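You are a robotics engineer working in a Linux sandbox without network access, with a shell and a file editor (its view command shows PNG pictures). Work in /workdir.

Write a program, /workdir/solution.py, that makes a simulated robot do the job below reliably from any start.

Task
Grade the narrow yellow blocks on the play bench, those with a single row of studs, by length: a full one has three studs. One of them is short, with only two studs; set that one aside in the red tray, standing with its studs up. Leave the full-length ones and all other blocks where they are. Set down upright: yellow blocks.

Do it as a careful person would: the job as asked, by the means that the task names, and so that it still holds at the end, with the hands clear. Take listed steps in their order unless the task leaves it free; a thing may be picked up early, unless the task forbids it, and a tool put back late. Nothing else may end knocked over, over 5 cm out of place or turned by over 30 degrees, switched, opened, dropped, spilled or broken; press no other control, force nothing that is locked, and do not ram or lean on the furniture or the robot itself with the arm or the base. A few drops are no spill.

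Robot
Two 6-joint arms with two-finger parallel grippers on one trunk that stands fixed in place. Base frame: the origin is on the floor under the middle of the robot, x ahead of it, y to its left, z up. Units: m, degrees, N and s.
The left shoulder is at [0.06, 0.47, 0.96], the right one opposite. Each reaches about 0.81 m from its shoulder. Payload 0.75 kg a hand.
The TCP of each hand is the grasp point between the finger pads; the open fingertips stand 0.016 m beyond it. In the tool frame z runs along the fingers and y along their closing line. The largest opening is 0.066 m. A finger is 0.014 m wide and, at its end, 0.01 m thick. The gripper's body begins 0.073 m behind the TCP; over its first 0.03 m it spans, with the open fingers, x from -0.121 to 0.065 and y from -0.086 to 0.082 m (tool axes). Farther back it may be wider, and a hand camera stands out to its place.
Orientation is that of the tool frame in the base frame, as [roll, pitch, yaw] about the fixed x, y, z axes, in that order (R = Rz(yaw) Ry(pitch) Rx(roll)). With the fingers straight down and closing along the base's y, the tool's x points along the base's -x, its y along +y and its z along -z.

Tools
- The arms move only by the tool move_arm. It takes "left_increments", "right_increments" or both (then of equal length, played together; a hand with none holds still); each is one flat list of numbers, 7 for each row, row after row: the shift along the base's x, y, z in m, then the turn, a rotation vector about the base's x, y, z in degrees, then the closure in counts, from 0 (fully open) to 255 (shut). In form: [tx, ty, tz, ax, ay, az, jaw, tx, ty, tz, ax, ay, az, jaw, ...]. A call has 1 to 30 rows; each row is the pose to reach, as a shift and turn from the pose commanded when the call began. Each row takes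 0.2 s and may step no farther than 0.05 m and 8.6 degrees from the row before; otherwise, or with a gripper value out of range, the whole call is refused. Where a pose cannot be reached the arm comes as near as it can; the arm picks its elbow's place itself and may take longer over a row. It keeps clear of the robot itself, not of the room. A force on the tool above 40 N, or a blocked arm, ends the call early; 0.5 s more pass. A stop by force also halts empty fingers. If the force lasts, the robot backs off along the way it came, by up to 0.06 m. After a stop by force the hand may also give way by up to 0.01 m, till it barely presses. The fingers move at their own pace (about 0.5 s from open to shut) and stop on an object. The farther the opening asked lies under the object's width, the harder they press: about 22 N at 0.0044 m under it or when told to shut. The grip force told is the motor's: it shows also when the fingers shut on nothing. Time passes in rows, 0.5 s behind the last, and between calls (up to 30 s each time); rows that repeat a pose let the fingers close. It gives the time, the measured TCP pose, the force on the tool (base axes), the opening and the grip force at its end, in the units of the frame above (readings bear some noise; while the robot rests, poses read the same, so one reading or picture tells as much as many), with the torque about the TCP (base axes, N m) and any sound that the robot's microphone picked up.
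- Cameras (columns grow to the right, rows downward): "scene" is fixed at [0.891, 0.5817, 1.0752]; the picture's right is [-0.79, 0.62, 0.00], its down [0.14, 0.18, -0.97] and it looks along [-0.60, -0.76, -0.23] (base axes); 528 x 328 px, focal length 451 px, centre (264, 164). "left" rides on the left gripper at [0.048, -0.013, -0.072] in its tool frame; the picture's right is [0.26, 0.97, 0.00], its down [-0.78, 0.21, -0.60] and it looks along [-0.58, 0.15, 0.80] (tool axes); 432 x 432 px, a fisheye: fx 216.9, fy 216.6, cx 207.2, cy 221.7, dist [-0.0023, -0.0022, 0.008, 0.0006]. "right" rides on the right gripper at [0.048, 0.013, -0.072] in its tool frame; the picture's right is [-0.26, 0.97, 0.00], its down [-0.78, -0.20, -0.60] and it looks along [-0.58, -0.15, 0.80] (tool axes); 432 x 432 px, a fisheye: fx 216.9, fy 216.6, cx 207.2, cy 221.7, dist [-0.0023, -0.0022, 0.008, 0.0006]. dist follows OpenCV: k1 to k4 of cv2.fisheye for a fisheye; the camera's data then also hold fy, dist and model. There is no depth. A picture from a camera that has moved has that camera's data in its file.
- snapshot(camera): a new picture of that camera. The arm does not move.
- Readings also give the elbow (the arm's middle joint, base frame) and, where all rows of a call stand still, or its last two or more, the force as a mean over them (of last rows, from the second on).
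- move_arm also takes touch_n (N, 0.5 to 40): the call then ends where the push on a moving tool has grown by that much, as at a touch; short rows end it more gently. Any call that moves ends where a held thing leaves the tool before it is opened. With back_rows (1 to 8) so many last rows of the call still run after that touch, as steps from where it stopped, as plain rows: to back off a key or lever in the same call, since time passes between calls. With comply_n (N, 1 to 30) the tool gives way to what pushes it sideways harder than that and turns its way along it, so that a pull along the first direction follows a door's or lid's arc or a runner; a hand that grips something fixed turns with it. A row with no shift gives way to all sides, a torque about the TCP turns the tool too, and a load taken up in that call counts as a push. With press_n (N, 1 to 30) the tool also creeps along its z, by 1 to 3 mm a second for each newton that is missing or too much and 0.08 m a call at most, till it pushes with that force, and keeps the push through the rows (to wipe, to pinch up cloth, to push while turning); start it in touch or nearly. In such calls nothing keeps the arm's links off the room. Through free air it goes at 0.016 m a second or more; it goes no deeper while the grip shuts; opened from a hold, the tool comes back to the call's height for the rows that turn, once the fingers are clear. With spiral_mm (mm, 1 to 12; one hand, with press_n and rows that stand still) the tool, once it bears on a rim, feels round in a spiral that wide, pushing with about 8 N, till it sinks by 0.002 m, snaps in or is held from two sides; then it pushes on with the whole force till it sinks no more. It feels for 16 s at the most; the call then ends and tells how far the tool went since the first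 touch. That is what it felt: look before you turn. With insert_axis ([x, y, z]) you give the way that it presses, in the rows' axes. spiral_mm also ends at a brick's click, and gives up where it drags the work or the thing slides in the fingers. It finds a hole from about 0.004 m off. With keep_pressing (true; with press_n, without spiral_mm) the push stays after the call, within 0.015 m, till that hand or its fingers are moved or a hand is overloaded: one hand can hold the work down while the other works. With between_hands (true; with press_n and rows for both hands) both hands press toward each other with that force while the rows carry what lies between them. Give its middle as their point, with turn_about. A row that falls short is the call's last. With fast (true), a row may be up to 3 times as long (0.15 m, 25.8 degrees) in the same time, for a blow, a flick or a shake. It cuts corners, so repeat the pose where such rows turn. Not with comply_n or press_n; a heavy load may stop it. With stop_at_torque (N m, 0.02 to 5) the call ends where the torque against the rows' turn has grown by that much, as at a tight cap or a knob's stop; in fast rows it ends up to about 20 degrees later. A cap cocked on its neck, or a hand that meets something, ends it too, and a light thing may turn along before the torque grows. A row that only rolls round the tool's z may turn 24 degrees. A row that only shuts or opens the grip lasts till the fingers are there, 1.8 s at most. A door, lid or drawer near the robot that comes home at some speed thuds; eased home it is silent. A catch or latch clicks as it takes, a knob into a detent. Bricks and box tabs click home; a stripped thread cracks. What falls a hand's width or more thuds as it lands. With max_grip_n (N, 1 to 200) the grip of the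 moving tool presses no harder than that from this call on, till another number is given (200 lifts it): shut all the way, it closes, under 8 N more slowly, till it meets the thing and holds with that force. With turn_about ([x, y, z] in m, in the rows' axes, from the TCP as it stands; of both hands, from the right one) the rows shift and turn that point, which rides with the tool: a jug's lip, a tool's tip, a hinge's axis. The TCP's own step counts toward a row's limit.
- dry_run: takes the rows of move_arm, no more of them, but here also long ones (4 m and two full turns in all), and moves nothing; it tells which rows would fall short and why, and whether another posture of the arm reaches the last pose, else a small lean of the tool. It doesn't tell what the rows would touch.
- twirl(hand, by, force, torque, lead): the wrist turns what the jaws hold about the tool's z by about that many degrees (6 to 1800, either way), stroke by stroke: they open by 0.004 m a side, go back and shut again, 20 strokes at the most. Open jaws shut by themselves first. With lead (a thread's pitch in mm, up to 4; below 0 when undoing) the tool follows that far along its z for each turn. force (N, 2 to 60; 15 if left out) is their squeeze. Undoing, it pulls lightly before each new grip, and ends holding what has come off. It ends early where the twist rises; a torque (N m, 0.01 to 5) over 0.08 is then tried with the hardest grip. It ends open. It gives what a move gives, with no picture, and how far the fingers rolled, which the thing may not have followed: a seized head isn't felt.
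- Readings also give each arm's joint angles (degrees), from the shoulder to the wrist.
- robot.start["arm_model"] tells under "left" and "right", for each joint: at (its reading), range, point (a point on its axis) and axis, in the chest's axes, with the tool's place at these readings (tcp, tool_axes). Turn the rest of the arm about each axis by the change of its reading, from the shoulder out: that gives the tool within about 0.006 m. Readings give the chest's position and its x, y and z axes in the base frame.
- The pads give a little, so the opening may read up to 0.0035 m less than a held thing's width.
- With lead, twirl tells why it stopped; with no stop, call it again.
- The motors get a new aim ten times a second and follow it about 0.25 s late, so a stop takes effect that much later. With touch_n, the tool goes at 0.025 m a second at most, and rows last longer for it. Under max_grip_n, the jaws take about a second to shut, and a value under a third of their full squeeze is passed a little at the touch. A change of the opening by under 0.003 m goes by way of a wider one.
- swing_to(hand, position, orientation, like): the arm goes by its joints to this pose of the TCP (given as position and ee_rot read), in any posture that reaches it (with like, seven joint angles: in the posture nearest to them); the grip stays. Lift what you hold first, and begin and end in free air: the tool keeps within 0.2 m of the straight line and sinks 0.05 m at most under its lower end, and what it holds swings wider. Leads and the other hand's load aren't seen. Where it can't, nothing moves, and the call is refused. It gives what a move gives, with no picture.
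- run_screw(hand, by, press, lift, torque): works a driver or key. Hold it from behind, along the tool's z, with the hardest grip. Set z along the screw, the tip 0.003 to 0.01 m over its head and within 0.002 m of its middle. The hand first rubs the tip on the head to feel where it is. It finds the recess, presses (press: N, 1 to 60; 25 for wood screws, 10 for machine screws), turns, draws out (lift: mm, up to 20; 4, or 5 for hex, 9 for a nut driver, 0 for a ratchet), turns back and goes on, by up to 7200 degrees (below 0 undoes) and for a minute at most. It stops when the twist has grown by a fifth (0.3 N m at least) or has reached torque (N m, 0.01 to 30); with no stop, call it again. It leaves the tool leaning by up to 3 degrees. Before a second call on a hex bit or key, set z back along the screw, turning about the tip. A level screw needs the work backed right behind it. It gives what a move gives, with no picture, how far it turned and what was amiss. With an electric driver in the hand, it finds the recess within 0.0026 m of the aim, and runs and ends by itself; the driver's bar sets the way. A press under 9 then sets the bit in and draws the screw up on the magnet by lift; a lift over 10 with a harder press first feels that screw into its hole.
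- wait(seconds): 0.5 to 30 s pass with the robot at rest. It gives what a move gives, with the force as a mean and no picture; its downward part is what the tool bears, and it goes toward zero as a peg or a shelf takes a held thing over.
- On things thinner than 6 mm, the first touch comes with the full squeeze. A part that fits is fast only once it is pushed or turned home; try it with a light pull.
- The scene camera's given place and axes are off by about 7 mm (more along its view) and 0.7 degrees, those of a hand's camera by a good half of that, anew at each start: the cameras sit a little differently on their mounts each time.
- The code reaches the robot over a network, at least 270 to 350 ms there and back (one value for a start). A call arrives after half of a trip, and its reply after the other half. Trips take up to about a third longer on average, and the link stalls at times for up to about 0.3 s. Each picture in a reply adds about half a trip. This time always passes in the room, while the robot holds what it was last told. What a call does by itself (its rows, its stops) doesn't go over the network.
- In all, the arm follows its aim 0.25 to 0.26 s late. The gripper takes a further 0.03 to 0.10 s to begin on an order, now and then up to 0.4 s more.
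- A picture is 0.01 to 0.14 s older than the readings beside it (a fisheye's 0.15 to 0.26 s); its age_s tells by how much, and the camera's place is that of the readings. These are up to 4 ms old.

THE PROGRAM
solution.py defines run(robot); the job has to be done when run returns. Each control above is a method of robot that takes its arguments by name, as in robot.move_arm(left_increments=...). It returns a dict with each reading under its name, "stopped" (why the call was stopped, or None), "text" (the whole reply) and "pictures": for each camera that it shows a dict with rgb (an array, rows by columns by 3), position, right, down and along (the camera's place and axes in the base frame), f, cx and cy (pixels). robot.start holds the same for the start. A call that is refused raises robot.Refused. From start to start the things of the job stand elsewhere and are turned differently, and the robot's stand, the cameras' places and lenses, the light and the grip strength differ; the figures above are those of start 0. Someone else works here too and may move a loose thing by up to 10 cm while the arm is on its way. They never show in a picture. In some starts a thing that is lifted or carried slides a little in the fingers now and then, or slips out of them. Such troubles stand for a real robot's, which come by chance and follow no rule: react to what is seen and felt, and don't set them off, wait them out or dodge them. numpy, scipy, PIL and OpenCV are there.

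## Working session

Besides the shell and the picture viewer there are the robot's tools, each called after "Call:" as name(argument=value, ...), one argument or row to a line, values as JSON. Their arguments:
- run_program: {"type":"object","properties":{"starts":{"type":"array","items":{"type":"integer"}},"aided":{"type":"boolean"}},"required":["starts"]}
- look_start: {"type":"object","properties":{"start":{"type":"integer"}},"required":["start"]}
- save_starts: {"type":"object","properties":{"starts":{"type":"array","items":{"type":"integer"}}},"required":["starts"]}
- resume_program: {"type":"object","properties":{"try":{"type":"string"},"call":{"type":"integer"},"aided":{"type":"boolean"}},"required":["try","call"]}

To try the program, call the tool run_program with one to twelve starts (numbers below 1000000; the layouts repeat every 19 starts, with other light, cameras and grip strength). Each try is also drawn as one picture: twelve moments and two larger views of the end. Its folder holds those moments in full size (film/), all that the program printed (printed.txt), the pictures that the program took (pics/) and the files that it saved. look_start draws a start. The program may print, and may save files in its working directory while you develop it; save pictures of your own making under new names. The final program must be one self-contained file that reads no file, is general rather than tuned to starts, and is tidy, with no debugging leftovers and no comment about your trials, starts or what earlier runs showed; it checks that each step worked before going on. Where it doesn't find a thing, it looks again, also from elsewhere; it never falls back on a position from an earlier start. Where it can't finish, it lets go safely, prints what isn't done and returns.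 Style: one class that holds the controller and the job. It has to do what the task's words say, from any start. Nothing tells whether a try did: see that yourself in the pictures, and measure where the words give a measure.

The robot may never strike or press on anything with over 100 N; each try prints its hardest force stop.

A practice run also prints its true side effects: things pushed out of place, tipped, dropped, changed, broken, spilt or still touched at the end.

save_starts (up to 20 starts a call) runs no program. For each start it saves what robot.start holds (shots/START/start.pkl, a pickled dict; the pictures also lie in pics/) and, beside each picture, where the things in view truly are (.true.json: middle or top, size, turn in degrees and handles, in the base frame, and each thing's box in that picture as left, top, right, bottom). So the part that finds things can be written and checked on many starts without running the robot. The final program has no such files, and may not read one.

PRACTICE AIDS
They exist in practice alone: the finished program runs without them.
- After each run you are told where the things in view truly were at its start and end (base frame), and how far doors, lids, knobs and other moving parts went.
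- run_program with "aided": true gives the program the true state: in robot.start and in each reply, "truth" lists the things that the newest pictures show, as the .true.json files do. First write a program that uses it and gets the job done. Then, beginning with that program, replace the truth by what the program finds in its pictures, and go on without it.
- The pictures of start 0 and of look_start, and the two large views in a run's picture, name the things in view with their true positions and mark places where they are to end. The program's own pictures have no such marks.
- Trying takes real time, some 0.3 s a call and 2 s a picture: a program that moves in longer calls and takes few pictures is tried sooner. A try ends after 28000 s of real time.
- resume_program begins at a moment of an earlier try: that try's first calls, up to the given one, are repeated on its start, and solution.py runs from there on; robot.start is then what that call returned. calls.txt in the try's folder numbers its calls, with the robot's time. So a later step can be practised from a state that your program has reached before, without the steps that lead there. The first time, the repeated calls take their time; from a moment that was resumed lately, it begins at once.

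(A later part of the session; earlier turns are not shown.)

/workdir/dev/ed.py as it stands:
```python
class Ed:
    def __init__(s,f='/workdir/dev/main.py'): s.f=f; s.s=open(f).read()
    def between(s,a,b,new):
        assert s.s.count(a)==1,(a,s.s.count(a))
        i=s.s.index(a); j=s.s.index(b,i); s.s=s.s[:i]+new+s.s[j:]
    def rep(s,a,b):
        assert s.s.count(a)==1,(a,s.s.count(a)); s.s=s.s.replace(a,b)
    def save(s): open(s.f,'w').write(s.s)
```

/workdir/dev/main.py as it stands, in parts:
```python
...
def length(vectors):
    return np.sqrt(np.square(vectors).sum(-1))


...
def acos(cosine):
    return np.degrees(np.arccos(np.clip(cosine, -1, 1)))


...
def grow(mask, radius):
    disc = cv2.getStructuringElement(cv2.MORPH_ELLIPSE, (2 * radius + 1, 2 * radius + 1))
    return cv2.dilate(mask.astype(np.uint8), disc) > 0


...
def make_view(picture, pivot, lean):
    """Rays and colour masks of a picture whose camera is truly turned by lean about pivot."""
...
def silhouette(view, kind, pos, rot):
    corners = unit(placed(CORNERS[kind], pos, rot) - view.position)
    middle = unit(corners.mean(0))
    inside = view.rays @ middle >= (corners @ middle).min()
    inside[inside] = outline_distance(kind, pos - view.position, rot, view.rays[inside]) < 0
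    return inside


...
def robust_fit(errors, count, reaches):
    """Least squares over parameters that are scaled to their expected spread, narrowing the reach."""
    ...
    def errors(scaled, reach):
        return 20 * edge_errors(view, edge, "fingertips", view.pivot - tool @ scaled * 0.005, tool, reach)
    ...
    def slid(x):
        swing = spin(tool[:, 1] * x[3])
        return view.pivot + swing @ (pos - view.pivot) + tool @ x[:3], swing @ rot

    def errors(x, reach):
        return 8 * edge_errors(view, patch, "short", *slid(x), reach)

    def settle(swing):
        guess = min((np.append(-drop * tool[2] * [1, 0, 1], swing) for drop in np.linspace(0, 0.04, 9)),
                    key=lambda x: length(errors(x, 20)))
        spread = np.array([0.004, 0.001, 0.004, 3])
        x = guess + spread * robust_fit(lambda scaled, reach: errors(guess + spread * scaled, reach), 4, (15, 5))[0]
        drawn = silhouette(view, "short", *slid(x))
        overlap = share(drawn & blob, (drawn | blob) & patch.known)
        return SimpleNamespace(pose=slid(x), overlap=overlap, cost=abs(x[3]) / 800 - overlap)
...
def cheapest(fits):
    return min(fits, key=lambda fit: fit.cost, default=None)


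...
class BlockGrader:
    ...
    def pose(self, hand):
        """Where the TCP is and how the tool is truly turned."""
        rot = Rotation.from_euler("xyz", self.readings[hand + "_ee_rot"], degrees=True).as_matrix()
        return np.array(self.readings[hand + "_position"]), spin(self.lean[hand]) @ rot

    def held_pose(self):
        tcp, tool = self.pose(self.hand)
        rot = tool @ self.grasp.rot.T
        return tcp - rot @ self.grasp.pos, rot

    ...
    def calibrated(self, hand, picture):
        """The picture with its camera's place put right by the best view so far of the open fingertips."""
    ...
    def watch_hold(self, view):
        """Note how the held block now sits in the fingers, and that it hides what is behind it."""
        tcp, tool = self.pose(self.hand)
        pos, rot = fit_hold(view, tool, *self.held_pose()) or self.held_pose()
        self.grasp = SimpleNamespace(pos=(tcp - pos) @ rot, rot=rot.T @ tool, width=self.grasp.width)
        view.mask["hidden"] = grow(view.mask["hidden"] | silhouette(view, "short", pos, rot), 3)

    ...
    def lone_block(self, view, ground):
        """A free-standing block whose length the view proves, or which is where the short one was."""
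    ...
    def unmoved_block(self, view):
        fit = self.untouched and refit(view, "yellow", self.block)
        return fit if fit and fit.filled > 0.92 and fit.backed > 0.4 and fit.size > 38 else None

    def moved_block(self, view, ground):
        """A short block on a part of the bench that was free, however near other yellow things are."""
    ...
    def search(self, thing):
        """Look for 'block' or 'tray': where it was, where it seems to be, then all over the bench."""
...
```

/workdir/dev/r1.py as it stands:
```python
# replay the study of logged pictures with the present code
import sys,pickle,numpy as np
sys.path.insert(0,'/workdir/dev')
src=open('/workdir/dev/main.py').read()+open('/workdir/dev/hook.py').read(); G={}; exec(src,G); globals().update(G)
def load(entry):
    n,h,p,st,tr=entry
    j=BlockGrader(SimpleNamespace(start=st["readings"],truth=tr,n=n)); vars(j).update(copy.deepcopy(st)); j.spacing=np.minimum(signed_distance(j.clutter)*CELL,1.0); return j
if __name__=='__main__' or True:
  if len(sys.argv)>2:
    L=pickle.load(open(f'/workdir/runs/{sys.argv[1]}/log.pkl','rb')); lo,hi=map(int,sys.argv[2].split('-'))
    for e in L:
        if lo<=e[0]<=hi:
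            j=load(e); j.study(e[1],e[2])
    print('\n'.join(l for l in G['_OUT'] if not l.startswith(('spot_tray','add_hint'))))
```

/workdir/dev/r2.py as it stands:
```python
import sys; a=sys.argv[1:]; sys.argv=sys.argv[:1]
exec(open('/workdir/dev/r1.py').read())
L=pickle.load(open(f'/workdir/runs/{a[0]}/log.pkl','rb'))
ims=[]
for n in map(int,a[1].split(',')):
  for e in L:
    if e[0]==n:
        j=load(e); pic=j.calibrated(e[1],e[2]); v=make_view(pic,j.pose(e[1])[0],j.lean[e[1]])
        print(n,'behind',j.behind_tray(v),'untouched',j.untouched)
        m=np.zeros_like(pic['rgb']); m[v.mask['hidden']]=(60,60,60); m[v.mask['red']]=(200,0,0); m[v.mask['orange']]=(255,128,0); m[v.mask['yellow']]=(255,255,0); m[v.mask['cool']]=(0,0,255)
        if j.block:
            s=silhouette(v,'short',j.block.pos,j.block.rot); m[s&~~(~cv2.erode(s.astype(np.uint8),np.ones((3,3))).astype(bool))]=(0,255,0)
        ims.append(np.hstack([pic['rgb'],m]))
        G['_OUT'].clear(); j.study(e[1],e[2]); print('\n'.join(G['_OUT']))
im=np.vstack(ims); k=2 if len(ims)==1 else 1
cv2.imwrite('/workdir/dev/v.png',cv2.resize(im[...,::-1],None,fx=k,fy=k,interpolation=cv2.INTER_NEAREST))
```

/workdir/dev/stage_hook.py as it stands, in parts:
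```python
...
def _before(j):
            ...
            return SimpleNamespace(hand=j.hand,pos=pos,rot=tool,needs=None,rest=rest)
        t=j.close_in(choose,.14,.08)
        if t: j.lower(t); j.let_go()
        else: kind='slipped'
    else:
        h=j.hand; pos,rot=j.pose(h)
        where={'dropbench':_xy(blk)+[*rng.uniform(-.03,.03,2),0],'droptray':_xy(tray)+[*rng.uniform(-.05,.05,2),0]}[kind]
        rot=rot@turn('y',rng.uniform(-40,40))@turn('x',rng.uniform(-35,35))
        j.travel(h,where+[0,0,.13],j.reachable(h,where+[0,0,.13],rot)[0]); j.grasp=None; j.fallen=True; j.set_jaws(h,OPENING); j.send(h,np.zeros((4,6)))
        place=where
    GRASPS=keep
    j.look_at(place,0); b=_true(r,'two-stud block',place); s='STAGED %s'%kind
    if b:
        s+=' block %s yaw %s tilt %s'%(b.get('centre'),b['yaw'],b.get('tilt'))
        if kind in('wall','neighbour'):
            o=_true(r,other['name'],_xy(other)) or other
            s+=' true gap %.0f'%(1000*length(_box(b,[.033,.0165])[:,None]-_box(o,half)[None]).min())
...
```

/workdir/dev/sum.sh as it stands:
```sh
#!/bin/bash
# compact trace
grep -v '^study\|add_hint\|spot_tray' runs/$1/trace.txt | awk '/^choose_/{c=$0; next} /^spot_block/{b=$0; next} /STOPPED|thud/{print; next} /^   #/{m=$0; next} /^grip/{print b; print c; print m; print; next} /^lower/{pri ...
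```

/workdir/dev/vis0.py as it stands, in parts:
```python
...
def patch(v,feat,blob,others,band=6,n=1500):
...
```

```bash
cd /workdir; for s in 8 4; do echo "=== $s"; bash dev/sum.sh 022_start$s | sed -n '/STAGED/,$p' | cut -c1-150 | head -48; done
```

```text
=== 8
STAGED dropbench block [0.328, -0.197, 0.776] yaw -121.0 tilt 90
spot_block on its side [323 -204 761] yaw 61 c17 o0.95 f1.00 b0.73 s67 lean[0.2 2.1] ERR[-5 -7] 2 tilt 90 (2.4s)
search == True (60.9s)
spot_block on its side [328 -195 758] yaw 61 c24 o0.97 f1.00 b1.00 s88 lean[2.1 1.7] ERR[0 2] 2 tilt 90 (2.1s)
choose_grasp hand=right needs=block cost=20.7[-16 6 29] [320 -210 781] tilt 0 roll -0 yaw 61 gap 28 (8.6s)
   #75 mv r rows 4 t=323.4 [321 -210 780] cmd [0 0 0] F [0.4 -1.0 5.3] w 0.0571  
grip == True 
   #76 mv r rows 7 t=326.2 [322 -208 880] cmd [6 6 115] F [1.6 2.0 0.5] w 0.0002 STOPPED stopped in row 7 (right hand): the held thing left the tool; 
spot_block none (7.1s)
search == False (188.6s)
=== 4
STAGED dropbench block [0.467, 0.042, 0.789] yaw 25.0 tilt 180
spot_block upside down [472 43 762] yaw 23 c18 o0.96 f1.00 b0.75 s51 lean[0.8 1.6] ERR[5 1] -2 tilt 180 (1.8s)
search == True (98.3s)
spot_block upside down [467 42 760] yaw 25 c16 o0.95 f0.97 b0.80 s66 lean[1.9 -0.6] ERR[-0 -0] 0 tilt 180 (2.7s)
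search == True (4.3s)
spot_block upside down [467 45 762] yaw 23 c75 o0.76 f1.00 b0.81 s98 lean[1.3 0.3] ERR[0 3] -2 tilt 180 (3.0s)
choose_grasp hand=right needs=block cost=184.7[0 0 27] [467 45 793] tilt 23 roll 5 yaw 25 gap -3 (7.9s)
   #83 mv r rows 1 t=338.6 [470 42 858] cmd [0 0 14] F [-15.1 -19.5 -3.4] w 0.0431  
grip == False 
spot_block upside down [469 45 759] yaw 23 c19 o0.97 f0.98 b0.80 s64 lean[3.6 -1.2] ERR[2 5] -1 tilt 180 (2.1s)
search == True (3.2s)
spot_block upside down [465 37 757] yaw 24 c22 o0.96 f0.99 b0.97 s75 lean[-0.2 0.3] ERR[-2 -3] 0 tilt 180 (2.3s)
choose_way_out == None 
   #115 mv l rows 1 t=426.4 [464 40 849] cmd [0 0 10] F [-18.8 17.7 -2.9] w 0.0429  
grip == False 
spot_block upside down [468 41 759] yaw 23 c14 o0.97 f0.98 b0.80 s67 lean[1.1 -0.2] ERR[-0 2] 0 tilt 180 (2.5s)
search == True (4.0s)
spot_block upside down [463 54 761] yaw 23 c25 o0.97 f0.99 b0.91 s58 lean[7.2 2.7] ERR[-5 15] 0 tilt 180 (2.8s)
search == True (4.1s)
spot_block upside down [466 40 764] yaw 23 c54 o0.77 f0.99 b0.89 s79 lean[-3.4 -0.7] ERR[-2 1] -0 tilt 180 
choose_way_out == [0.04346666 0.01164686 0.        ] 
   #155 mv l rows 1 t=535.6 [467 39 829] cmd [0 0 11] F [-9.0 9.6 1.0] w 0.0425  
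grip == False 
spot_block upside down [461 48 760] yaw 23 c15 o0.97 f0.99 b1.00 s59 lean[-0.1 2.2] ERR[-6 7] 1 tilt 180 
search == True (1.8s)
spot_block upside down [460 53 762] yaw 23 c18 o0.97 f0.99 b1.00 s57 lean[2.6 1.6] ERR[-7 12] 1 tilt 180 
search == True (1.9s)
spot_block upside down [460 54 759] yaw 23 c19 o0.97 f0.99 b1.00 s60 lean[2.7 2.5] ERR[-7 13] 1 tilt 180 
search == True (1.9s)
spot_block upside down [461 58 760] yaw 23 c16 o0.97 f0.99 b1.00 s57 lean[2.0 0.6] ERR[-6 17] 1 tilt 180 
search == True (1.9s)
spot_block upside down [463 52 760] yaw 22 c9 o0.98 f0.99 b1.00 s59 lean[-1.8 -1.2] ERR[-4 11] 0 tilt 180 
search == True (1.7s)
spot_block upside down [465 47 760] yaw 23 c10 o0.98 f0.99 b1.00 s64 lean[-3.5 -2.3] ERR[-2 6] 1 tilt 180 
search == True (1.9s)
spot_block upside down [463 50 761] yaw 23 c10 o0.97 f0.99 b1.00 s58 lean[-1.1 -0.7] ERR[-4 9] 1 tilt 180 
search == True (2.0s)
spot_block upside down [466 46 760] yaw 23 c9 o0.97 f0.99 b1.00 s65 lean[-2.3 -1.6] ERR[-1 5] 1 tilt 180 (1.7s)
search == True (2.7s)
spot_block upside down [466 52 760] yaw 22 c10 o0.98 f0.99 b1.00 s58 lean[1.2 -1.5] ERR[-1 11] -0 tilt 180 (1.5s)
search == True (2.5s)
```

```bash
cd /workdir; for s in 1; do echo "=== $s"; bash dev/sum.sh 022_start$s | sed -n '/STAGED/,$p' | cut -c1-150 | head -36; done
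```

```text
=== 1
STAGED dropbench block [0.251, -0.161, 0.776] yaw 146.0 tilt 90
spot_block on its side [256 -157 762] yaw 152 c10 o0.97 f1.00 b1.00 s66 lean[1.1 1.4] ERR[5 4] 6 tilt 90 (2.1s)
search == True (3.5s)
spot_block on its side [251 -158 759] yaw 153 c28 o0.97 f0.99 b0.83 s93 lean[-0.6 -0.4] ERR[0 3] 7 tilt 90 (2.5s)
choose_grasp hand=right needs=block cost=19.1[16 6 29] [266 -166 782] tilt 8 roll 0 yaw 153 gap 9 (16.0s)
   #40 mv r rows 4 t=175.4 [265 -166 781] cmd [0 0 0] F [-6.7 -7.5 4.5] w 0.0570  
grip == True 
watch_hold [20 8 30] tilt 90 ERR [0 4 -3] true tilt 92 
watch_hold [20 8 31] tilt 90 ERR [-0 5 -2] true tilt 92 
choose_stand hand=right rest=on its side needs=None cost=16.8 [296 -121 783] tilt 5 roll 0 yaw 150 gap 27 (15.6s)
   #57 mv r rows 1 t=251.6 [297 -120 781] cmd [0 0 9] F [-3.1 -3.4 10.1] w 0.0569  
lower == True 
spot_block on its side [288 -111 762] yaw 146 c10 o0.97 f1.00 b1.00 s66 lean[1.1 0.7] ERR[6 5] 5 tilt 90 (2.2s)
search == True (3.6s)
spot_block on its side [288 -108 763] yaw 147 c12 o0.97 f1.00 b1.00 s67 lean[-0.8 -0.2] ERR[6 8] 6 tilt 90 (1.9s)
search == True (3.2s)
spot_block on its side [288 -109 763] yaw 147 c13 o0.97 f1.00 b1.00 s69 lean[-0.7 -0.4] ERR[6 7] 6 tilt 90 (2.1s)
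search == True (3.7s)
spot_block on its side [288 -110 763] yaw 147 c12 o0.97 f1.00 b1.00 s69 lean[-0.7 -0.2] ERR[6 6] 6 tilt 90 (1.7s)
search == True (3.3s)
spot_block on its side [288 -111 763] yaw 148 c13 o0.97 f1.00 b1.00 s69 lean[-0.9 -0.3] ERR[6 5] 7 tilt 90 (2.4s)
search == True (4.0s)
spot_block on its side [288 -111 763] yaw 147 c13 o0.97 f1.00 b1.00 s69 lean[-0.7 0.0] ERR[6 5] 6 tilt 90 
search == True (1.6s)
spot_block on its side [287 -112 762] yaw 148 c14 o0.97 f1.00 b1.00 s69 lean[-0.9 0.1] ERR[5 4] 7 tilt 90 
search == True (1.7s)
spot_block on its side [288 -112 762] yaw 148 c13 o0.97 f1.00 b1.00 s69 lean[-0.7 -0.3] ERR[6 4] 7 tilt 90 
search == True (1.6s)
spot_block on its side [288 -112 763] yaw 148 c14 o0.97 f1.00 b1.00 s69 lean[-0.1 -0.4] ERR[6 4] 7 tilt 90 
search == True (1.6s)
spot_block on its side [288 -113 762] yaw 148 c14 o0.97 f1.00 b1.00 s69 lean[-0.5 0.1] ERR[6 3] 7 tilt 90 
search == True (1.7s)
spot_block on its side [288 -113 762] yaw 148 c14 o0.97 f1.00 b1.00 s70 lean[-0.5 0.0] ERR[6 3] 7 tilt 90 
search == True (1.7s)
spot_block on its side [287 -113 762] yaw 147 c11 o0.97 f1.00 b1.00 s65 lean[2.1 1.2] ERR[5 3] 6 tilt 90 
search == True (1.8s)
```

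```bash
cd /workdir; sed -n '/#57 mv/,$p' runs/022_start1/trace.txt | grep -v '^spot_tray' | cut -c1-140 | sed -n 5,30p; export OMP_NUM_THREADS=1; python dev/r2.py 022_start1 63 | cut -c1-160
```

```text
   #60 mv r rows 17 t=260.1 [297 -118 910] cmd [-1 2 37] F [0.6 -1.1 -9.4] w 0.0661  
spot_block on its side [288 -111 762] yaw 146 c10 o0.97 f1.00 b1.00 s66 lean[1.1 0.7] ERR[6 5] 5 tilt 90 (2.2s)
study #61 right lean [2.0 2.5] bench 0.762 mount [2 5 -2] 27 (3.5s)
search == True (3.6s)
choose_grasp hand=right needs=block cost=13.2[16 6 29] [301 -120 785] tilt 45 roll 0 yaw 146 gap 17 (19.9s)
   #62 mv r rows 19 t=288.6 [359 -159 876] cmd [60 -45 -52] F [-0.6 0.8 4.8] w 0.0661  
spot_block upright [253 -119 744] yaw 45 c86 o0.92 f0.96 b0.83 s63 lean[-1.2 7.8] ERR[-29 -3] 84 tilt 90 (2.0s)
study #63 right lean [2.0 2.5] bench 0.744 mount [2 5 -2] 27 (3.4s)
   #64 mv r rows 19 t=297.2 [254 -120 892] cmd [-105 41 29] F [9.2 15.8 -2.8] w 0.0661  
spot_block on its side [288 -108 763] yaw 147 c12 o0.97 f1.00 b1.00 s67 lean[-0.8 -0.2] ERR[6 8] 6 tilt 90 (1.9s)
study #65 right lean [1.7 2.4] bench 0.763 mount [2 5 -2] 27 (3.2s)
search == True (3.2s)
choose_grasp hand=right needs=block cost=14.5[16 6 29] [301 -117 785] tilt 45 roll 0 yaw 147 gap 17 (17.5s)
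   #66 mv r rows 19 t=323.1 [359 -154 876] cmd [108 -35 -27] F [-16.9 -8.0 2.4] w 0.0661  
spot_block upright [256 -117 743] yaw 46 c86 o0.91 f0.96 b0.82 s63 lean[0.1 6.9] ERR[-26 -1] 85 tilt 90 (3.0s)
study #67 right lean [1.7 2.4] bench 0.743 mount [2 5 -2] 27 (4.3s)
   #68 mv r rows 19 t=332.5 [258 -119 890] cmd [-104 37 25] F [9.7 15.3 -2.2] w 0.0661  
spot_block on its side [288 -109 763] yaw 147 c13 o0.97 f1.00 b1.00 s69 lean[-0.7 -0.4] ERR[6 7] 6 tilt 90 (2.1s)
study #69 right lean [1.4 2.3] bench 0.763 mount [2 5 -2] 27 (3.6s)
search == True (3.7s)
choose_grasp hand=right needs=block cost=14.6[16 6 29] [302 -118 786] tilt 45 roll 0 yaw 147 gap 17 (18.7s)
   #70 mv r rows 19 t=359.9 [360 -154 878] cmd [105 -37 -25] F [-9.0 -5.1 3.5] w 0.0661  
spot_block upright [255 -117 743] yaw 47 c87 o0.91 f0.96 b0.82 s63 lean[0.5 7.2] ERR[-27 -1] 86 tilt 90 (3.7s)
study #71 right lean [1.4 2.3] bench 0.743 mount [2 5 -2] 27 (5.5s)
   #72 mv r rows 19 t=370.7 [257 -119 889] cmd [-106 37 24] F [8.9 15.4 -2.2] w 0.0661  
spot_block on its side [288 -110 763] yaw 147 c12 o0.97 f1.00 b1.00 s69 lean[-0.7 -0.2] ERR[6 6] 6 tilt 90 (1.7s)
63 behind False untouched True
spot_block upright [253 -119 744] yaw 45 c86 o0.92 f0.96 b0.83 s63 lean[-1.2 7.8] ERR[-29 -3] 84 tilt 90 (1.6s)
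study #63 right lean [2.0 2.5] bench 0.744 mount [2 5 -2] 27 (2.6s)
```

```bash
cd /workdir; export OMP_NUM_THREADS=1; cp dev/main.py dev/main_v7.py; cat > dev/e12.py <<'E'
import sys; sys.path.insert(0,'/workdir/dev')
from ed import Ed
e=Ed()
e.rep('''        fit = self.lone_block(view, ground) or self.unmoved_block(view) or self.moved_block(view, ground)
        if fit:
''','''        fit = self.lone_block(view, ground)
        if not fit or self.untouched and fit.rest != self.block.rest:
            fit = cheapest(filter(None, [fit, self.unmoved_block(view)])) or self.moved_block(view, ground)
        if fit:
''')
e.rep('''        target.pos = target.pos + drift
        return target.needs in seen and length(drift[:2]) < 0.03
''','''        if target.needs not in seen or length(drift[:2]) > 0.03:
            return False
        target.pos = target.pos + drift
        return True
''')
e.save()
E
python dev/e12.py; python dev/r1.py 022_start1 61-67 | cut -c1-150; python dev/r2.py 022_start1 63 >/dev/null; grep -n 'watch_hold' runs/02[01]*/trace.txt | python -c "
import sys,re
for l in sys.stdin:
    m=re.search(r'tilt (\d+) ERR.*true tilt (\d+)',l)
    if m and abs(int(m[1])-int(m[2]))>6: print(l.strip())"
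```

```text
spot_block on its side [288 -111 762] yaw 146 c10 o0.97 f1.00 b1.00 s66 lean[1.1 0.7] ERR[6 5] 5 tilt 90 
study #61 right lean [2.0 2.5] bench 0.762 mount [2 5 -2] 27 (1.7s)
unmoved_block used 
spot_block on its side [274 -123 753] yaw 146 c22 o0.96 f1.00 b0.88 s62 lean[0.2 0.7] ERR[-8 -7] 5 tilt 90 (1.5s)
study #63 right lean [2.1 2.8] bench 0.753 mount [2 5 -2] 27 (2.5s)
unmoved_block used 
spot_block on its side [288 -108 763] yaw 147 c12 o0.97 f1.00 b1.00 s67 lean[-0.8 -0.2] ERR[6 8] 6 tilt 90 
study #65 right lean [1.7 2.4] bench 0.763 mount [2 5 -2] 27 (1.8s)
unmoved_block used 
spot_block on its side [275 -123 753] yaw 146 c25 o0.96 f1.00 b0.88 s62 lean[0.4 0.8] ERR[-7 -7] 5 tilt 90 (1.7s)
study #67 right lean [1.8 2.7] bench 0.753 mount [2 5 -2] 27 (2.6s)
runs/021_start1108/trace.txt:59:watch_hold [-13 1 26] tilt 22 ERR [-5 -2 6] true tilt 1
runs/021_start1115/trace.txt:53:watch_hold [-1 1 30] tilt 16 ERR [2 -4 3] true tilt 24
```

View /workdir/dev/v.png

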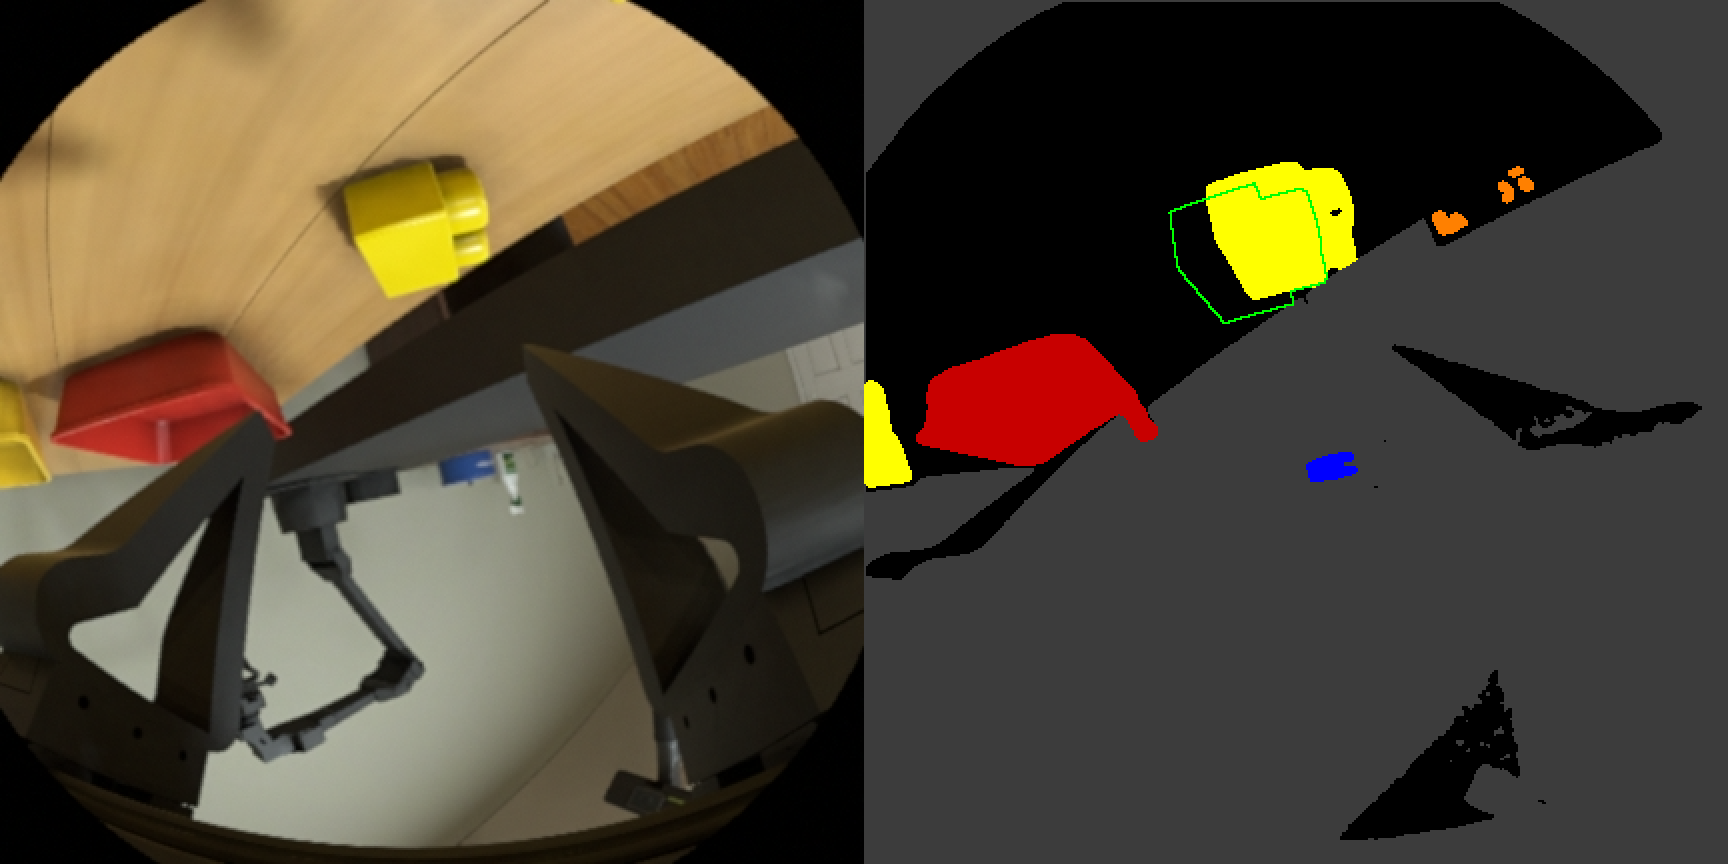

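```bash
cd /workdir; export OMP_NUM_THREADS=1; sed -n 50,75p runs/021_start1108/trace.txt | grep -v spot_tray | cut -c1-130; cat > dev/h8.py <<'E'
import sys; a=sys.argv[1:]; sys.argv=sys.argv[:1]
exec(open('/workdir/dev/r1.py').read())
L=pickle.load(open(f'/workdir/runs/{a[0]}/log.pkl','rb')); ims=[]
for e in L:
    if e[0] in map(int,a[1].split(',')):
        j=load(e); pic=j.calibrated(e[1],e[2]); v=make_view(pic,j.pose(e[1])[0],j.lean[e[1]])
        m=np.zeros_like(pic['rgb']); m[v.mask['hidden']]=(60,60,60); m[v.mask['red']]=(200,0,0); m[v.mask['orange']]=(255,128,0); m[v.mask['yellow']]=(255,255,0)
        for col in ((0,255,0),(255,0,255)):
            s=silhouette(v,'short',*j.held_pose()); m[s&grow(~s,1)]=col
            if col[1]: j.watch_hold(v)
        ims.append(np.hstack([pic['rgb'],m]))
cv2.imwrite('/workdir/dev/v.png',np.vstack(ims)[...,::-1])
E
n=$(sed -n 59,64p runs/021_start1108/trace.txt | grep -o 'study #[0-9]*' | head -1 | cut -d'#' -f2); echo $n; python dev/h8.py 021_start1108 $n
```

```text
   #21 mv r rows 3 t=58.3 [385 -256 807] cmd [-5 -5 -11] F [2.2 2.2 6.4] w 0.0580  
   #22 mv r rows 2 t=59.6 [386 -256 798] cmd [1 0 -8] F [3.4 1.7 6.5] w 0.0580  
   #23 mv r rows 2 t=60.8 [384 -256 790] cmd [-1 1 -8] F [2.5 1.3 6.3] w 0.0580  
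reach_round == True 
   #24 mv r rows 4 t=62.9 [384 -256 789] cmd [0 0 0] F [1.9 1.3 8.4] w 0.0317  
grip == True 
   #25 mv r rows 7 t=65.1 [387 -254 886] cmd [7 4 114] F [-0.6 -0.2 -10.0] w 0.0317  
choose_stand hand=right rest=upright needs=None cost=3.1 [347 -43 788] tilt 0 roll 0 yaw 45 gap 28 (1.6s)
   #26 mv r rows 9 t=69.5 [350 -44 926] cmd [-42 210 29] F [-6.7 -11.2 0.2] w 0.0317  
watch_hold [-13 1 26] tilt 22 ERR [-5 -2 6] true tilt 1 
study #27 right lean [0.8 4.1] bench 0.759 mount [-1 0 1] 32 
choose_stand hand=right rest=upright needs=None cost=7.8 [350 -43 785] tilt -22 roll 0 yaw -30 gap 24 (1.8s)
   #28 mv r rows 15 t=76.5 [393 -67 915] cmd [45 -26 -12] F [-12.1 -12.4 -1.5] w 0.0316  
watch_hold [-22 2 32] tilt 25 ERR [-1 2 -8] true tilt 26 
study #29 right lean [0.8 4.1] bench 0.759 mount [-1 0 1] 32 (1.8s)
choose_stand hand=right rest=upright needs=None cost=17.2 [341 -37 791] tilt 4 roll 0 yaw -30 gap 25 (2.9s)
   #30 mv r rows 6 t=83.9 [332 -34 924] cmd [-62 34 27] F [12.0 21.3 -0.3] w 0.0318  
watch_hold [-20 1 33] tilt 1 ERR [0 6 -1] true tilt 4 
study #31 right lean [0.8 4.1] bench 0.759 mount [-1 0 1] 32 (2.4s)
choose_stand hand=right rest=upright needs=None cost=6.1 [344 -39 792] tilt 4 roll 0 yaw -30 gap 29 (1.7s)
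   #32 mv r rows 8 t=91.0 [343 -40 879] cmd [10 -8 -68] F [1.7 3.8 5.8] w 0.0318  
   #33 mv r rows 2 t=92.2 [343 -40 871] cmd [2 4 -3] F [-7.9 -13.5 1.3] w 0.0318  
watch_hold [-20 1 33] tilt 0 ERR [-0 6 -1] true tilt 5 
27
```

View /workdir/dev/v.png

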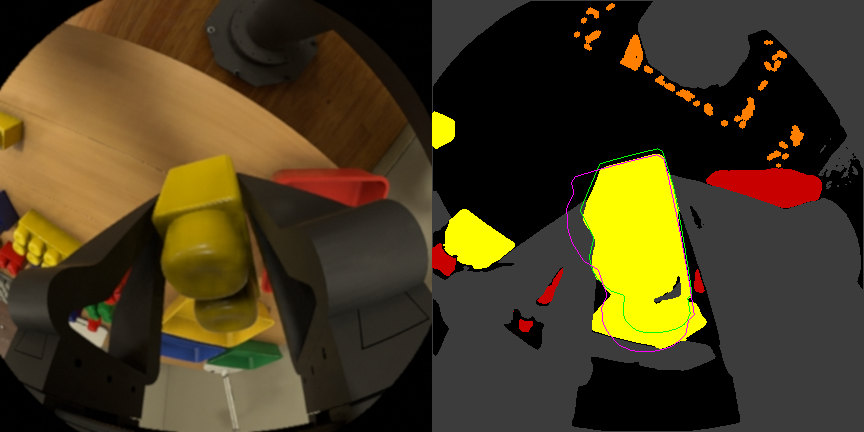

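```bash
cd /workdir; export OMP_NUM_THREADS=1; cat > dev/h4.py <<'E'
# gather the looks taken while holding, with the grasp as planned
import pickle,glob
out=[]
for run in sorted(glob.glob('/workdir/runs/0[12][0-9]*/log.pkl')):
    try: L=pickle.load(open(run,'rb'))
    except Exception as ex: continue
    for e in L:
        if e[3].get('grasp') is not None and 'mount' in e[3] and hasattr(e[3]['mount'][e[1]],'shift') and e[4]:
            st={k:e[3][k] for k in ('readings','lean','mount','hand','grasp','tray','block','bench_z')}
            if run.split('/')[-2]>='020': st['grasp']=e[3]['taken_from'].grasp
            out.append((run.split('/')[-2].replace('start',''),e[0],e[1],e[2],st,[t for t in e[4] if t['name'] in('two-stud block','tray red')]))
print(len(out)); pickle.dump(out,open('/workdir/dev/held.pkl','wb'))
E
python dev/h4.py; (python dev/h3.py 5 1 3 & python dev/h3.py 3 1 3; wait) 2>&1 | tail -5
cat > dev/h5.py <<'E'
import sys,pickle,numpy as np
sys.path.insert(0,'/workdir/dev')
from main import *
for name in ('5_1_3','3_1_3'):
  res=[r for r in pickle.load(open('/workdir/dev/held_%s.pkl'%name,'rb')) if r[0]!='014_10']
  rules={'none':(lambda f:0,2),'ov800':(lambda f:abs(f.x[3])/800-f.overlap,.9),'ov400':(lambda f:abs(f.x[3])/400-f.overlap,.9),
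   'cost':(lambda f:f.cost,.9),'cost*':(lambda f:f.cost*(1+abs(f.x[3])/100),.9),'cost*88':(lambda f:f.cost*(1+abs(f.x[3])/100),.88),'cost*200':(lambda f:f.cost*(1+abs(f.x[3])/200),.9),
   'both':(lambda f:abs(f.x[3])/800-f.overlap+.1*np.log(f.cost),.9),'both2':(lambda f:abs(f.x[3])/600-f.overlap+.2*np.log(f.cost),.9)}
  for rn,(key,T) in rules.items():
    E=[];rej=0;bad=[]
    for run,n,w,(p0,r0),t,fits in res:
        f=fits and min(fits,key=key); ok=bool(f) and f.overlap>T
        p,r=(f.pos,f.rot) if ok else (p0,r0); rej+=not ok
        def er(p,r): return abs(1000*(p+r[:,2]*.029-t['centre'])[2]), abs(acos(r[2,2])-t['tilt'])
        e=er(p,r)+er(p0,r0); E.append(e)
        if e[0]>e[2]+6 or e[1]>e[3]+6: bad.append('%s#%d'%(run,n))
    E=np.array(E)
    print(name,rn,'n',len(E),'rej',rej,'dz>9:',(E[:,0]>9).sum(),'tilt>9:',(E[:,1]>9).sum(),'worse:',bad)
E
python dev/h5.py
```

```text
304
5_1_3 none n 295 rej 295 dz>9: 37 tilt>9: 15 worse: []
5_1_3 ov800 n 295 rej 71 dz>9: 3 tilt>9: 3 worse: ['021_1108#27']
5_1_3 ov400 n 295 rej 74 dz>9: 5 tilt>9: 5 worse: ['021_1108#27']
5_1_3 cost n 295 rej 74 dz>9: 4 tilt>9: 2 worse: []
5_1_3 cost* n 295 rej 74 dz>9: 4 tilt>9: 2 worse: []
5_1_3 cost*88 n 295 rej 60 dz>9: 5 tilt>9: 4 worse: ['014_16#50', '017_6#18', '019_1021#58', '019_1023#43']
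5_1_3 cost*200 n 295 rej 74 dz>9: 4 tilt>9: 2 worse: []
5_1_3 both n 295 rej 72 dz>9: 4 tilt>9: 3 worse: ['021_1108#27']
5_1_3 both2 n 295 rej 73 dz>9: 4 tilt>9: 2 worse: []
3_1_3 none n 295 rej 295 dz>9: 37 tilt>9: 15 worse: []
3_1_3 ov800 n 295 rej 63 dz>9: 2 tilt>9: 5 worse: ['019_1021#58', '021_1108#27', '022_6#205']
3_1_3 ov400 n 295 rej 67 dz>9: 5 tilt>9: 9 worse: ['019_1021#58', '021_1108#27', '022_6#205']
3_1_3 cost n 295 rej 66 dz>9: 3 tilt>9: 2 worse: []
3_1_3 cost* n 295 rej 64 dz>9: 3 tilt>9: 3 worse: ['019_1021#58']
3_1_3 cost*88 n 295 rej 54 dz>9: 4 tilt>9: 3 worse: ['017_6#18', '019_1021#58']
3_1_3 cost*200 n 295 rej 64 dz>9: 3 tilt>9: 3 worse: ['019_1021#58']
3_1_3 both n 295 rej 63 dz>9: 3 tilt>9: 4 worse: ['019_1021#58', '021_1108#27']
3_1_3 both2 n 295 rej 64 dz>9: 3 tilt>9: 3 worse: ['019_1021#58']
```

```bash
cd /workdir; export OMP_NUM_THREADS=1; cat > dev/e13.py <<'E'
import sys; sys.path.insert(0,'/workdir/dev')
from ed import Ed
e=Ed()
e.between('''        spread = np.array([0.004, 0.001, 0.004, 3])
''','''

def share(''','''        spread = np.array([0.004, 0.001, 0.004, 3])
        scaled, cost = robust_fit(lambda scaled, reach: errors(guess + spread * scaled, reach), 4, (15, 5))
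        return SimpleNamespace(pose=slid(guess + spread * scaled), cost=cost)
    pose = cheapest(settle(swing) for swing in (0, -25, 25, -50, 50)).pose
    drawn = silhouette(view, "short", *pose)
    return pose if share(drawn & blob, (drawn | blob) & patch.known) > 0.9 else None
''')
e.save()
E
python dev/e13.py; sed -n '/^def fit_hold/,/^def border_share/p' dev/main.py; sed -n '/STAGED/,$p' runs/022_start4/trace.txt | grep -v '^spot_tray\|add_hint' | sed -n '/choose_grasp/,/^grip/p' | head -34 | cut -c1-140
```

```text
def fit_hold(view, tool, pos, rot):
    """The pose of a held block that may have slid along the pads or swung between them; None if unclear."""
    expected = silhouette(view, "short", pos, rot)
    blob = max(blobs(view.mask["yellow"], 2000), key=lambda blob: share(blob, expected), default=None)
    patch = blob is not None and edge_patch(view, "yellow", blob)
    if not patch:
        return None

    def slid(x):
        swing = spin(tool[:, 1] * x[3])
        return view.pivot + swing @ (pos - view.pivot) + tool @ x[:3], swing @ rot

    def errors(x, reach):
        return 8 * edge_errors(view, patch, "short", *slid(x), reach)

    def settle(swing):
        guess = min((np.append(-drop * tool[2] * [1, 0, 1], swing) for drop in np.linspace(0, 0.04, 9)),
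                    key=lambda x: length(errors(x, 20)))
        spread = np.array([0.004, 0.001, 0.004, 3])
        scaled, cost = robust_fit(lambda scaled, reach: errors(guess + spread * scaled, reach), 4, (15, 5))
        return SimpleNamespace(pose=slid(guess + spread * scaled), cost=cost)
    pose = cheapest(settle(swing) for swing in (0, -25, 25, -50, 50)).pose
    drawn = silhouette(view, "short", *pose)
    return pose if share(drawn & blob, (drawn | blob) & patch.known) > 0.9 else None


def share(mask, region):
    """The share of a region that lies on a mask."""
    return (mask & region).sum() / max(region.sum(), 1)


def border_share(region, mask):
choose_grasp none (9.2s)
   #57 mv r rows 16 t=254.6 [281 -447 1072] cmd [-292 -278 157] F [11.9 3.0 5.9] w 0.0660  
   #58 mv l rows 17 t=258.8 [469 48 902] cmd [188 -406 -164] F [-21.0 21.3 -3.3] w 0.0659  
spot_block upside down [467 42 760] yaw 25 c16 o0.95 f0.97 b0.80 s66 lean[1.9 -0.6] ERR[-0 -0] 0 tilt 180 (2.7s)
study #59 left lean [1.4 1.9] bench 0.760 mount [1 -2 -1] 33 (4.3s)
search == True (4.3s)
choose_grasp hand=right needs=block cost=185.2[0 0 27] [467 42 791] tilt 24 roll 1 yaw 26 gap -4 (10.5s)
   #60 mv l rows 18 t=278.6 [283 448 1073] cmd [-191 403 167] F [10.6 -1.1 2.8] w 0.0659  
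   #61 mv r rows 19 t=283.2 [433 21 870] cmd [155 471 -197] F [-14.3 -23.4 -1.4] w 0.0660  
unmoved_block used 
spot_block upside down [466 43 763] yaw 25 c85 o0.68 f1.00 b0.76 s72 lean[0.3 0.4] ERR[-1 1] -0 tilt 180 (2.1s)
study #62 right lean [-0.9 0.1] bench 0.763 mount [-1 -2 0] 108 (3.5s)
choose_grasp hand=right needs=block cost=189.8[0 0 27] [466 43 794] tilt 24 roll 1 yaw 25 gap -4 (9.5s)
   #63 mv r rows 6 t=298.8 [464 42 846] cmd [34 21 -21] F [-18.7 -25.8 1.2] w 0.0660  
   #64 mv r rows 2 t=300.0 [467 45 850] cmd [1 1 3] F [-18.2 -26.7 0.2] w 0.0660  
unmoved_block used 
spot_block upside down [467 45 762] yaw 23 c75 o0.76 f1.00 b0.81 s98 lean[1.3 0.3] ERR[0 3] -2 tilt 180 (3.0s)
study #65 right lean [-0.9 0.1] bench 0.762 mount [-1 -2 0] 108 (4.4s)
choose_grasp hand=right needs=block cost=184.7[0 0 27] [467 45 793] tilt 23 roll 5 yaw 25 gap -3 (7.9s)
   #66 mv r rows 4 t=314.8 [467 45 850] cmd [0 0 0] F [-6.0 -9.7 1.4] w 0.0430  
   #67 mv r rows 3 t=316.3 [465 44 838] cmd [-2 -2 -13] F [6.4 8.7 4.7] w 0.0430  
   #68 mv r rows 3 t=317.8 [468 46 834] cmd [4 4 -3] F [-20.5 -26.2 1.8] w 0.0430  
   #69 mv r rows 3 t=319.2 [467 46 828] cmd [-4 -3 -13] F [6.9 10.5 7.7] w 0.0427  
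   #70 mv r rows 2 t=320.5 [468 46 829] cmd [0 0 -7] F [3.0 4.8 10.1] w 0.0431  
   #71 mv r rows 1 t=321.5 [468 44 828] cmd [0 0 12] F [-7.4 -12.2 3.3] w 0.0430  
   #72 mv r rows 5 t=323.4 [464 39 830] cmd [2 1 33] F [-2.8 -2.0 -7.9] w 0.0431  
   #73 mv r rows 3 t=324.8 [469 47 845] cmd [5 5 14] F [8.4 12.8 -6.7] w 0.0431  
   #74 mv r rows 2 t=326.0 [470 45 846] cmd [-3 -2 -2] F [19.5 25.0 -4.8] w 0.0431  
   #75 mv r rows 4 t=327.7 [466 46 840] cmd [-6 1 -27] F [9.7 12.7 3.0] w 0.0431  
   #76 mv r rows 3 t=329.1 [466 50 842] cmd [1 4 -3] F [-19.2 -27.7 0.5] w 0.0431  
   #77 mv r rows 2 t=330.3 [466 50 841] cmd [0 -3 -9] F [0.3 0.6 6.9] w 0.0431  
   #78 mv r rows 1 t=331.4 [466 46 840] cmd [0 0 16] F [-11.5 -16.0 -0.8] w 0.0431  
   #79 mv r rows 5 t=333.2 [464 47 851] cmd [0 0 30] F [22.2 30.8 -2.5] w 0.0431  
   #80 mv r rows 2 t=334.5 [466 47 856] cmd [3 -0 5] F [18.2 24.5 -3.6] w 0.0431  
```

```bash
cd /workdir; cp dev/main.py dev/main_v8.py; sed -i 's/where+\[0,0,.13\]/where+[0,0,HEIGHT]/g' dev/stage_hook.py; (cat dev/main.py dev/hook.py dev/stage_hook.py; echo "SEED=2; HEIGHT=.11; KINDS=['dropbench']; GAPS=[.005,.009,.013]; RESTART=True") > solution.py; python -c "import solution"
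```

```text
(no output)
```

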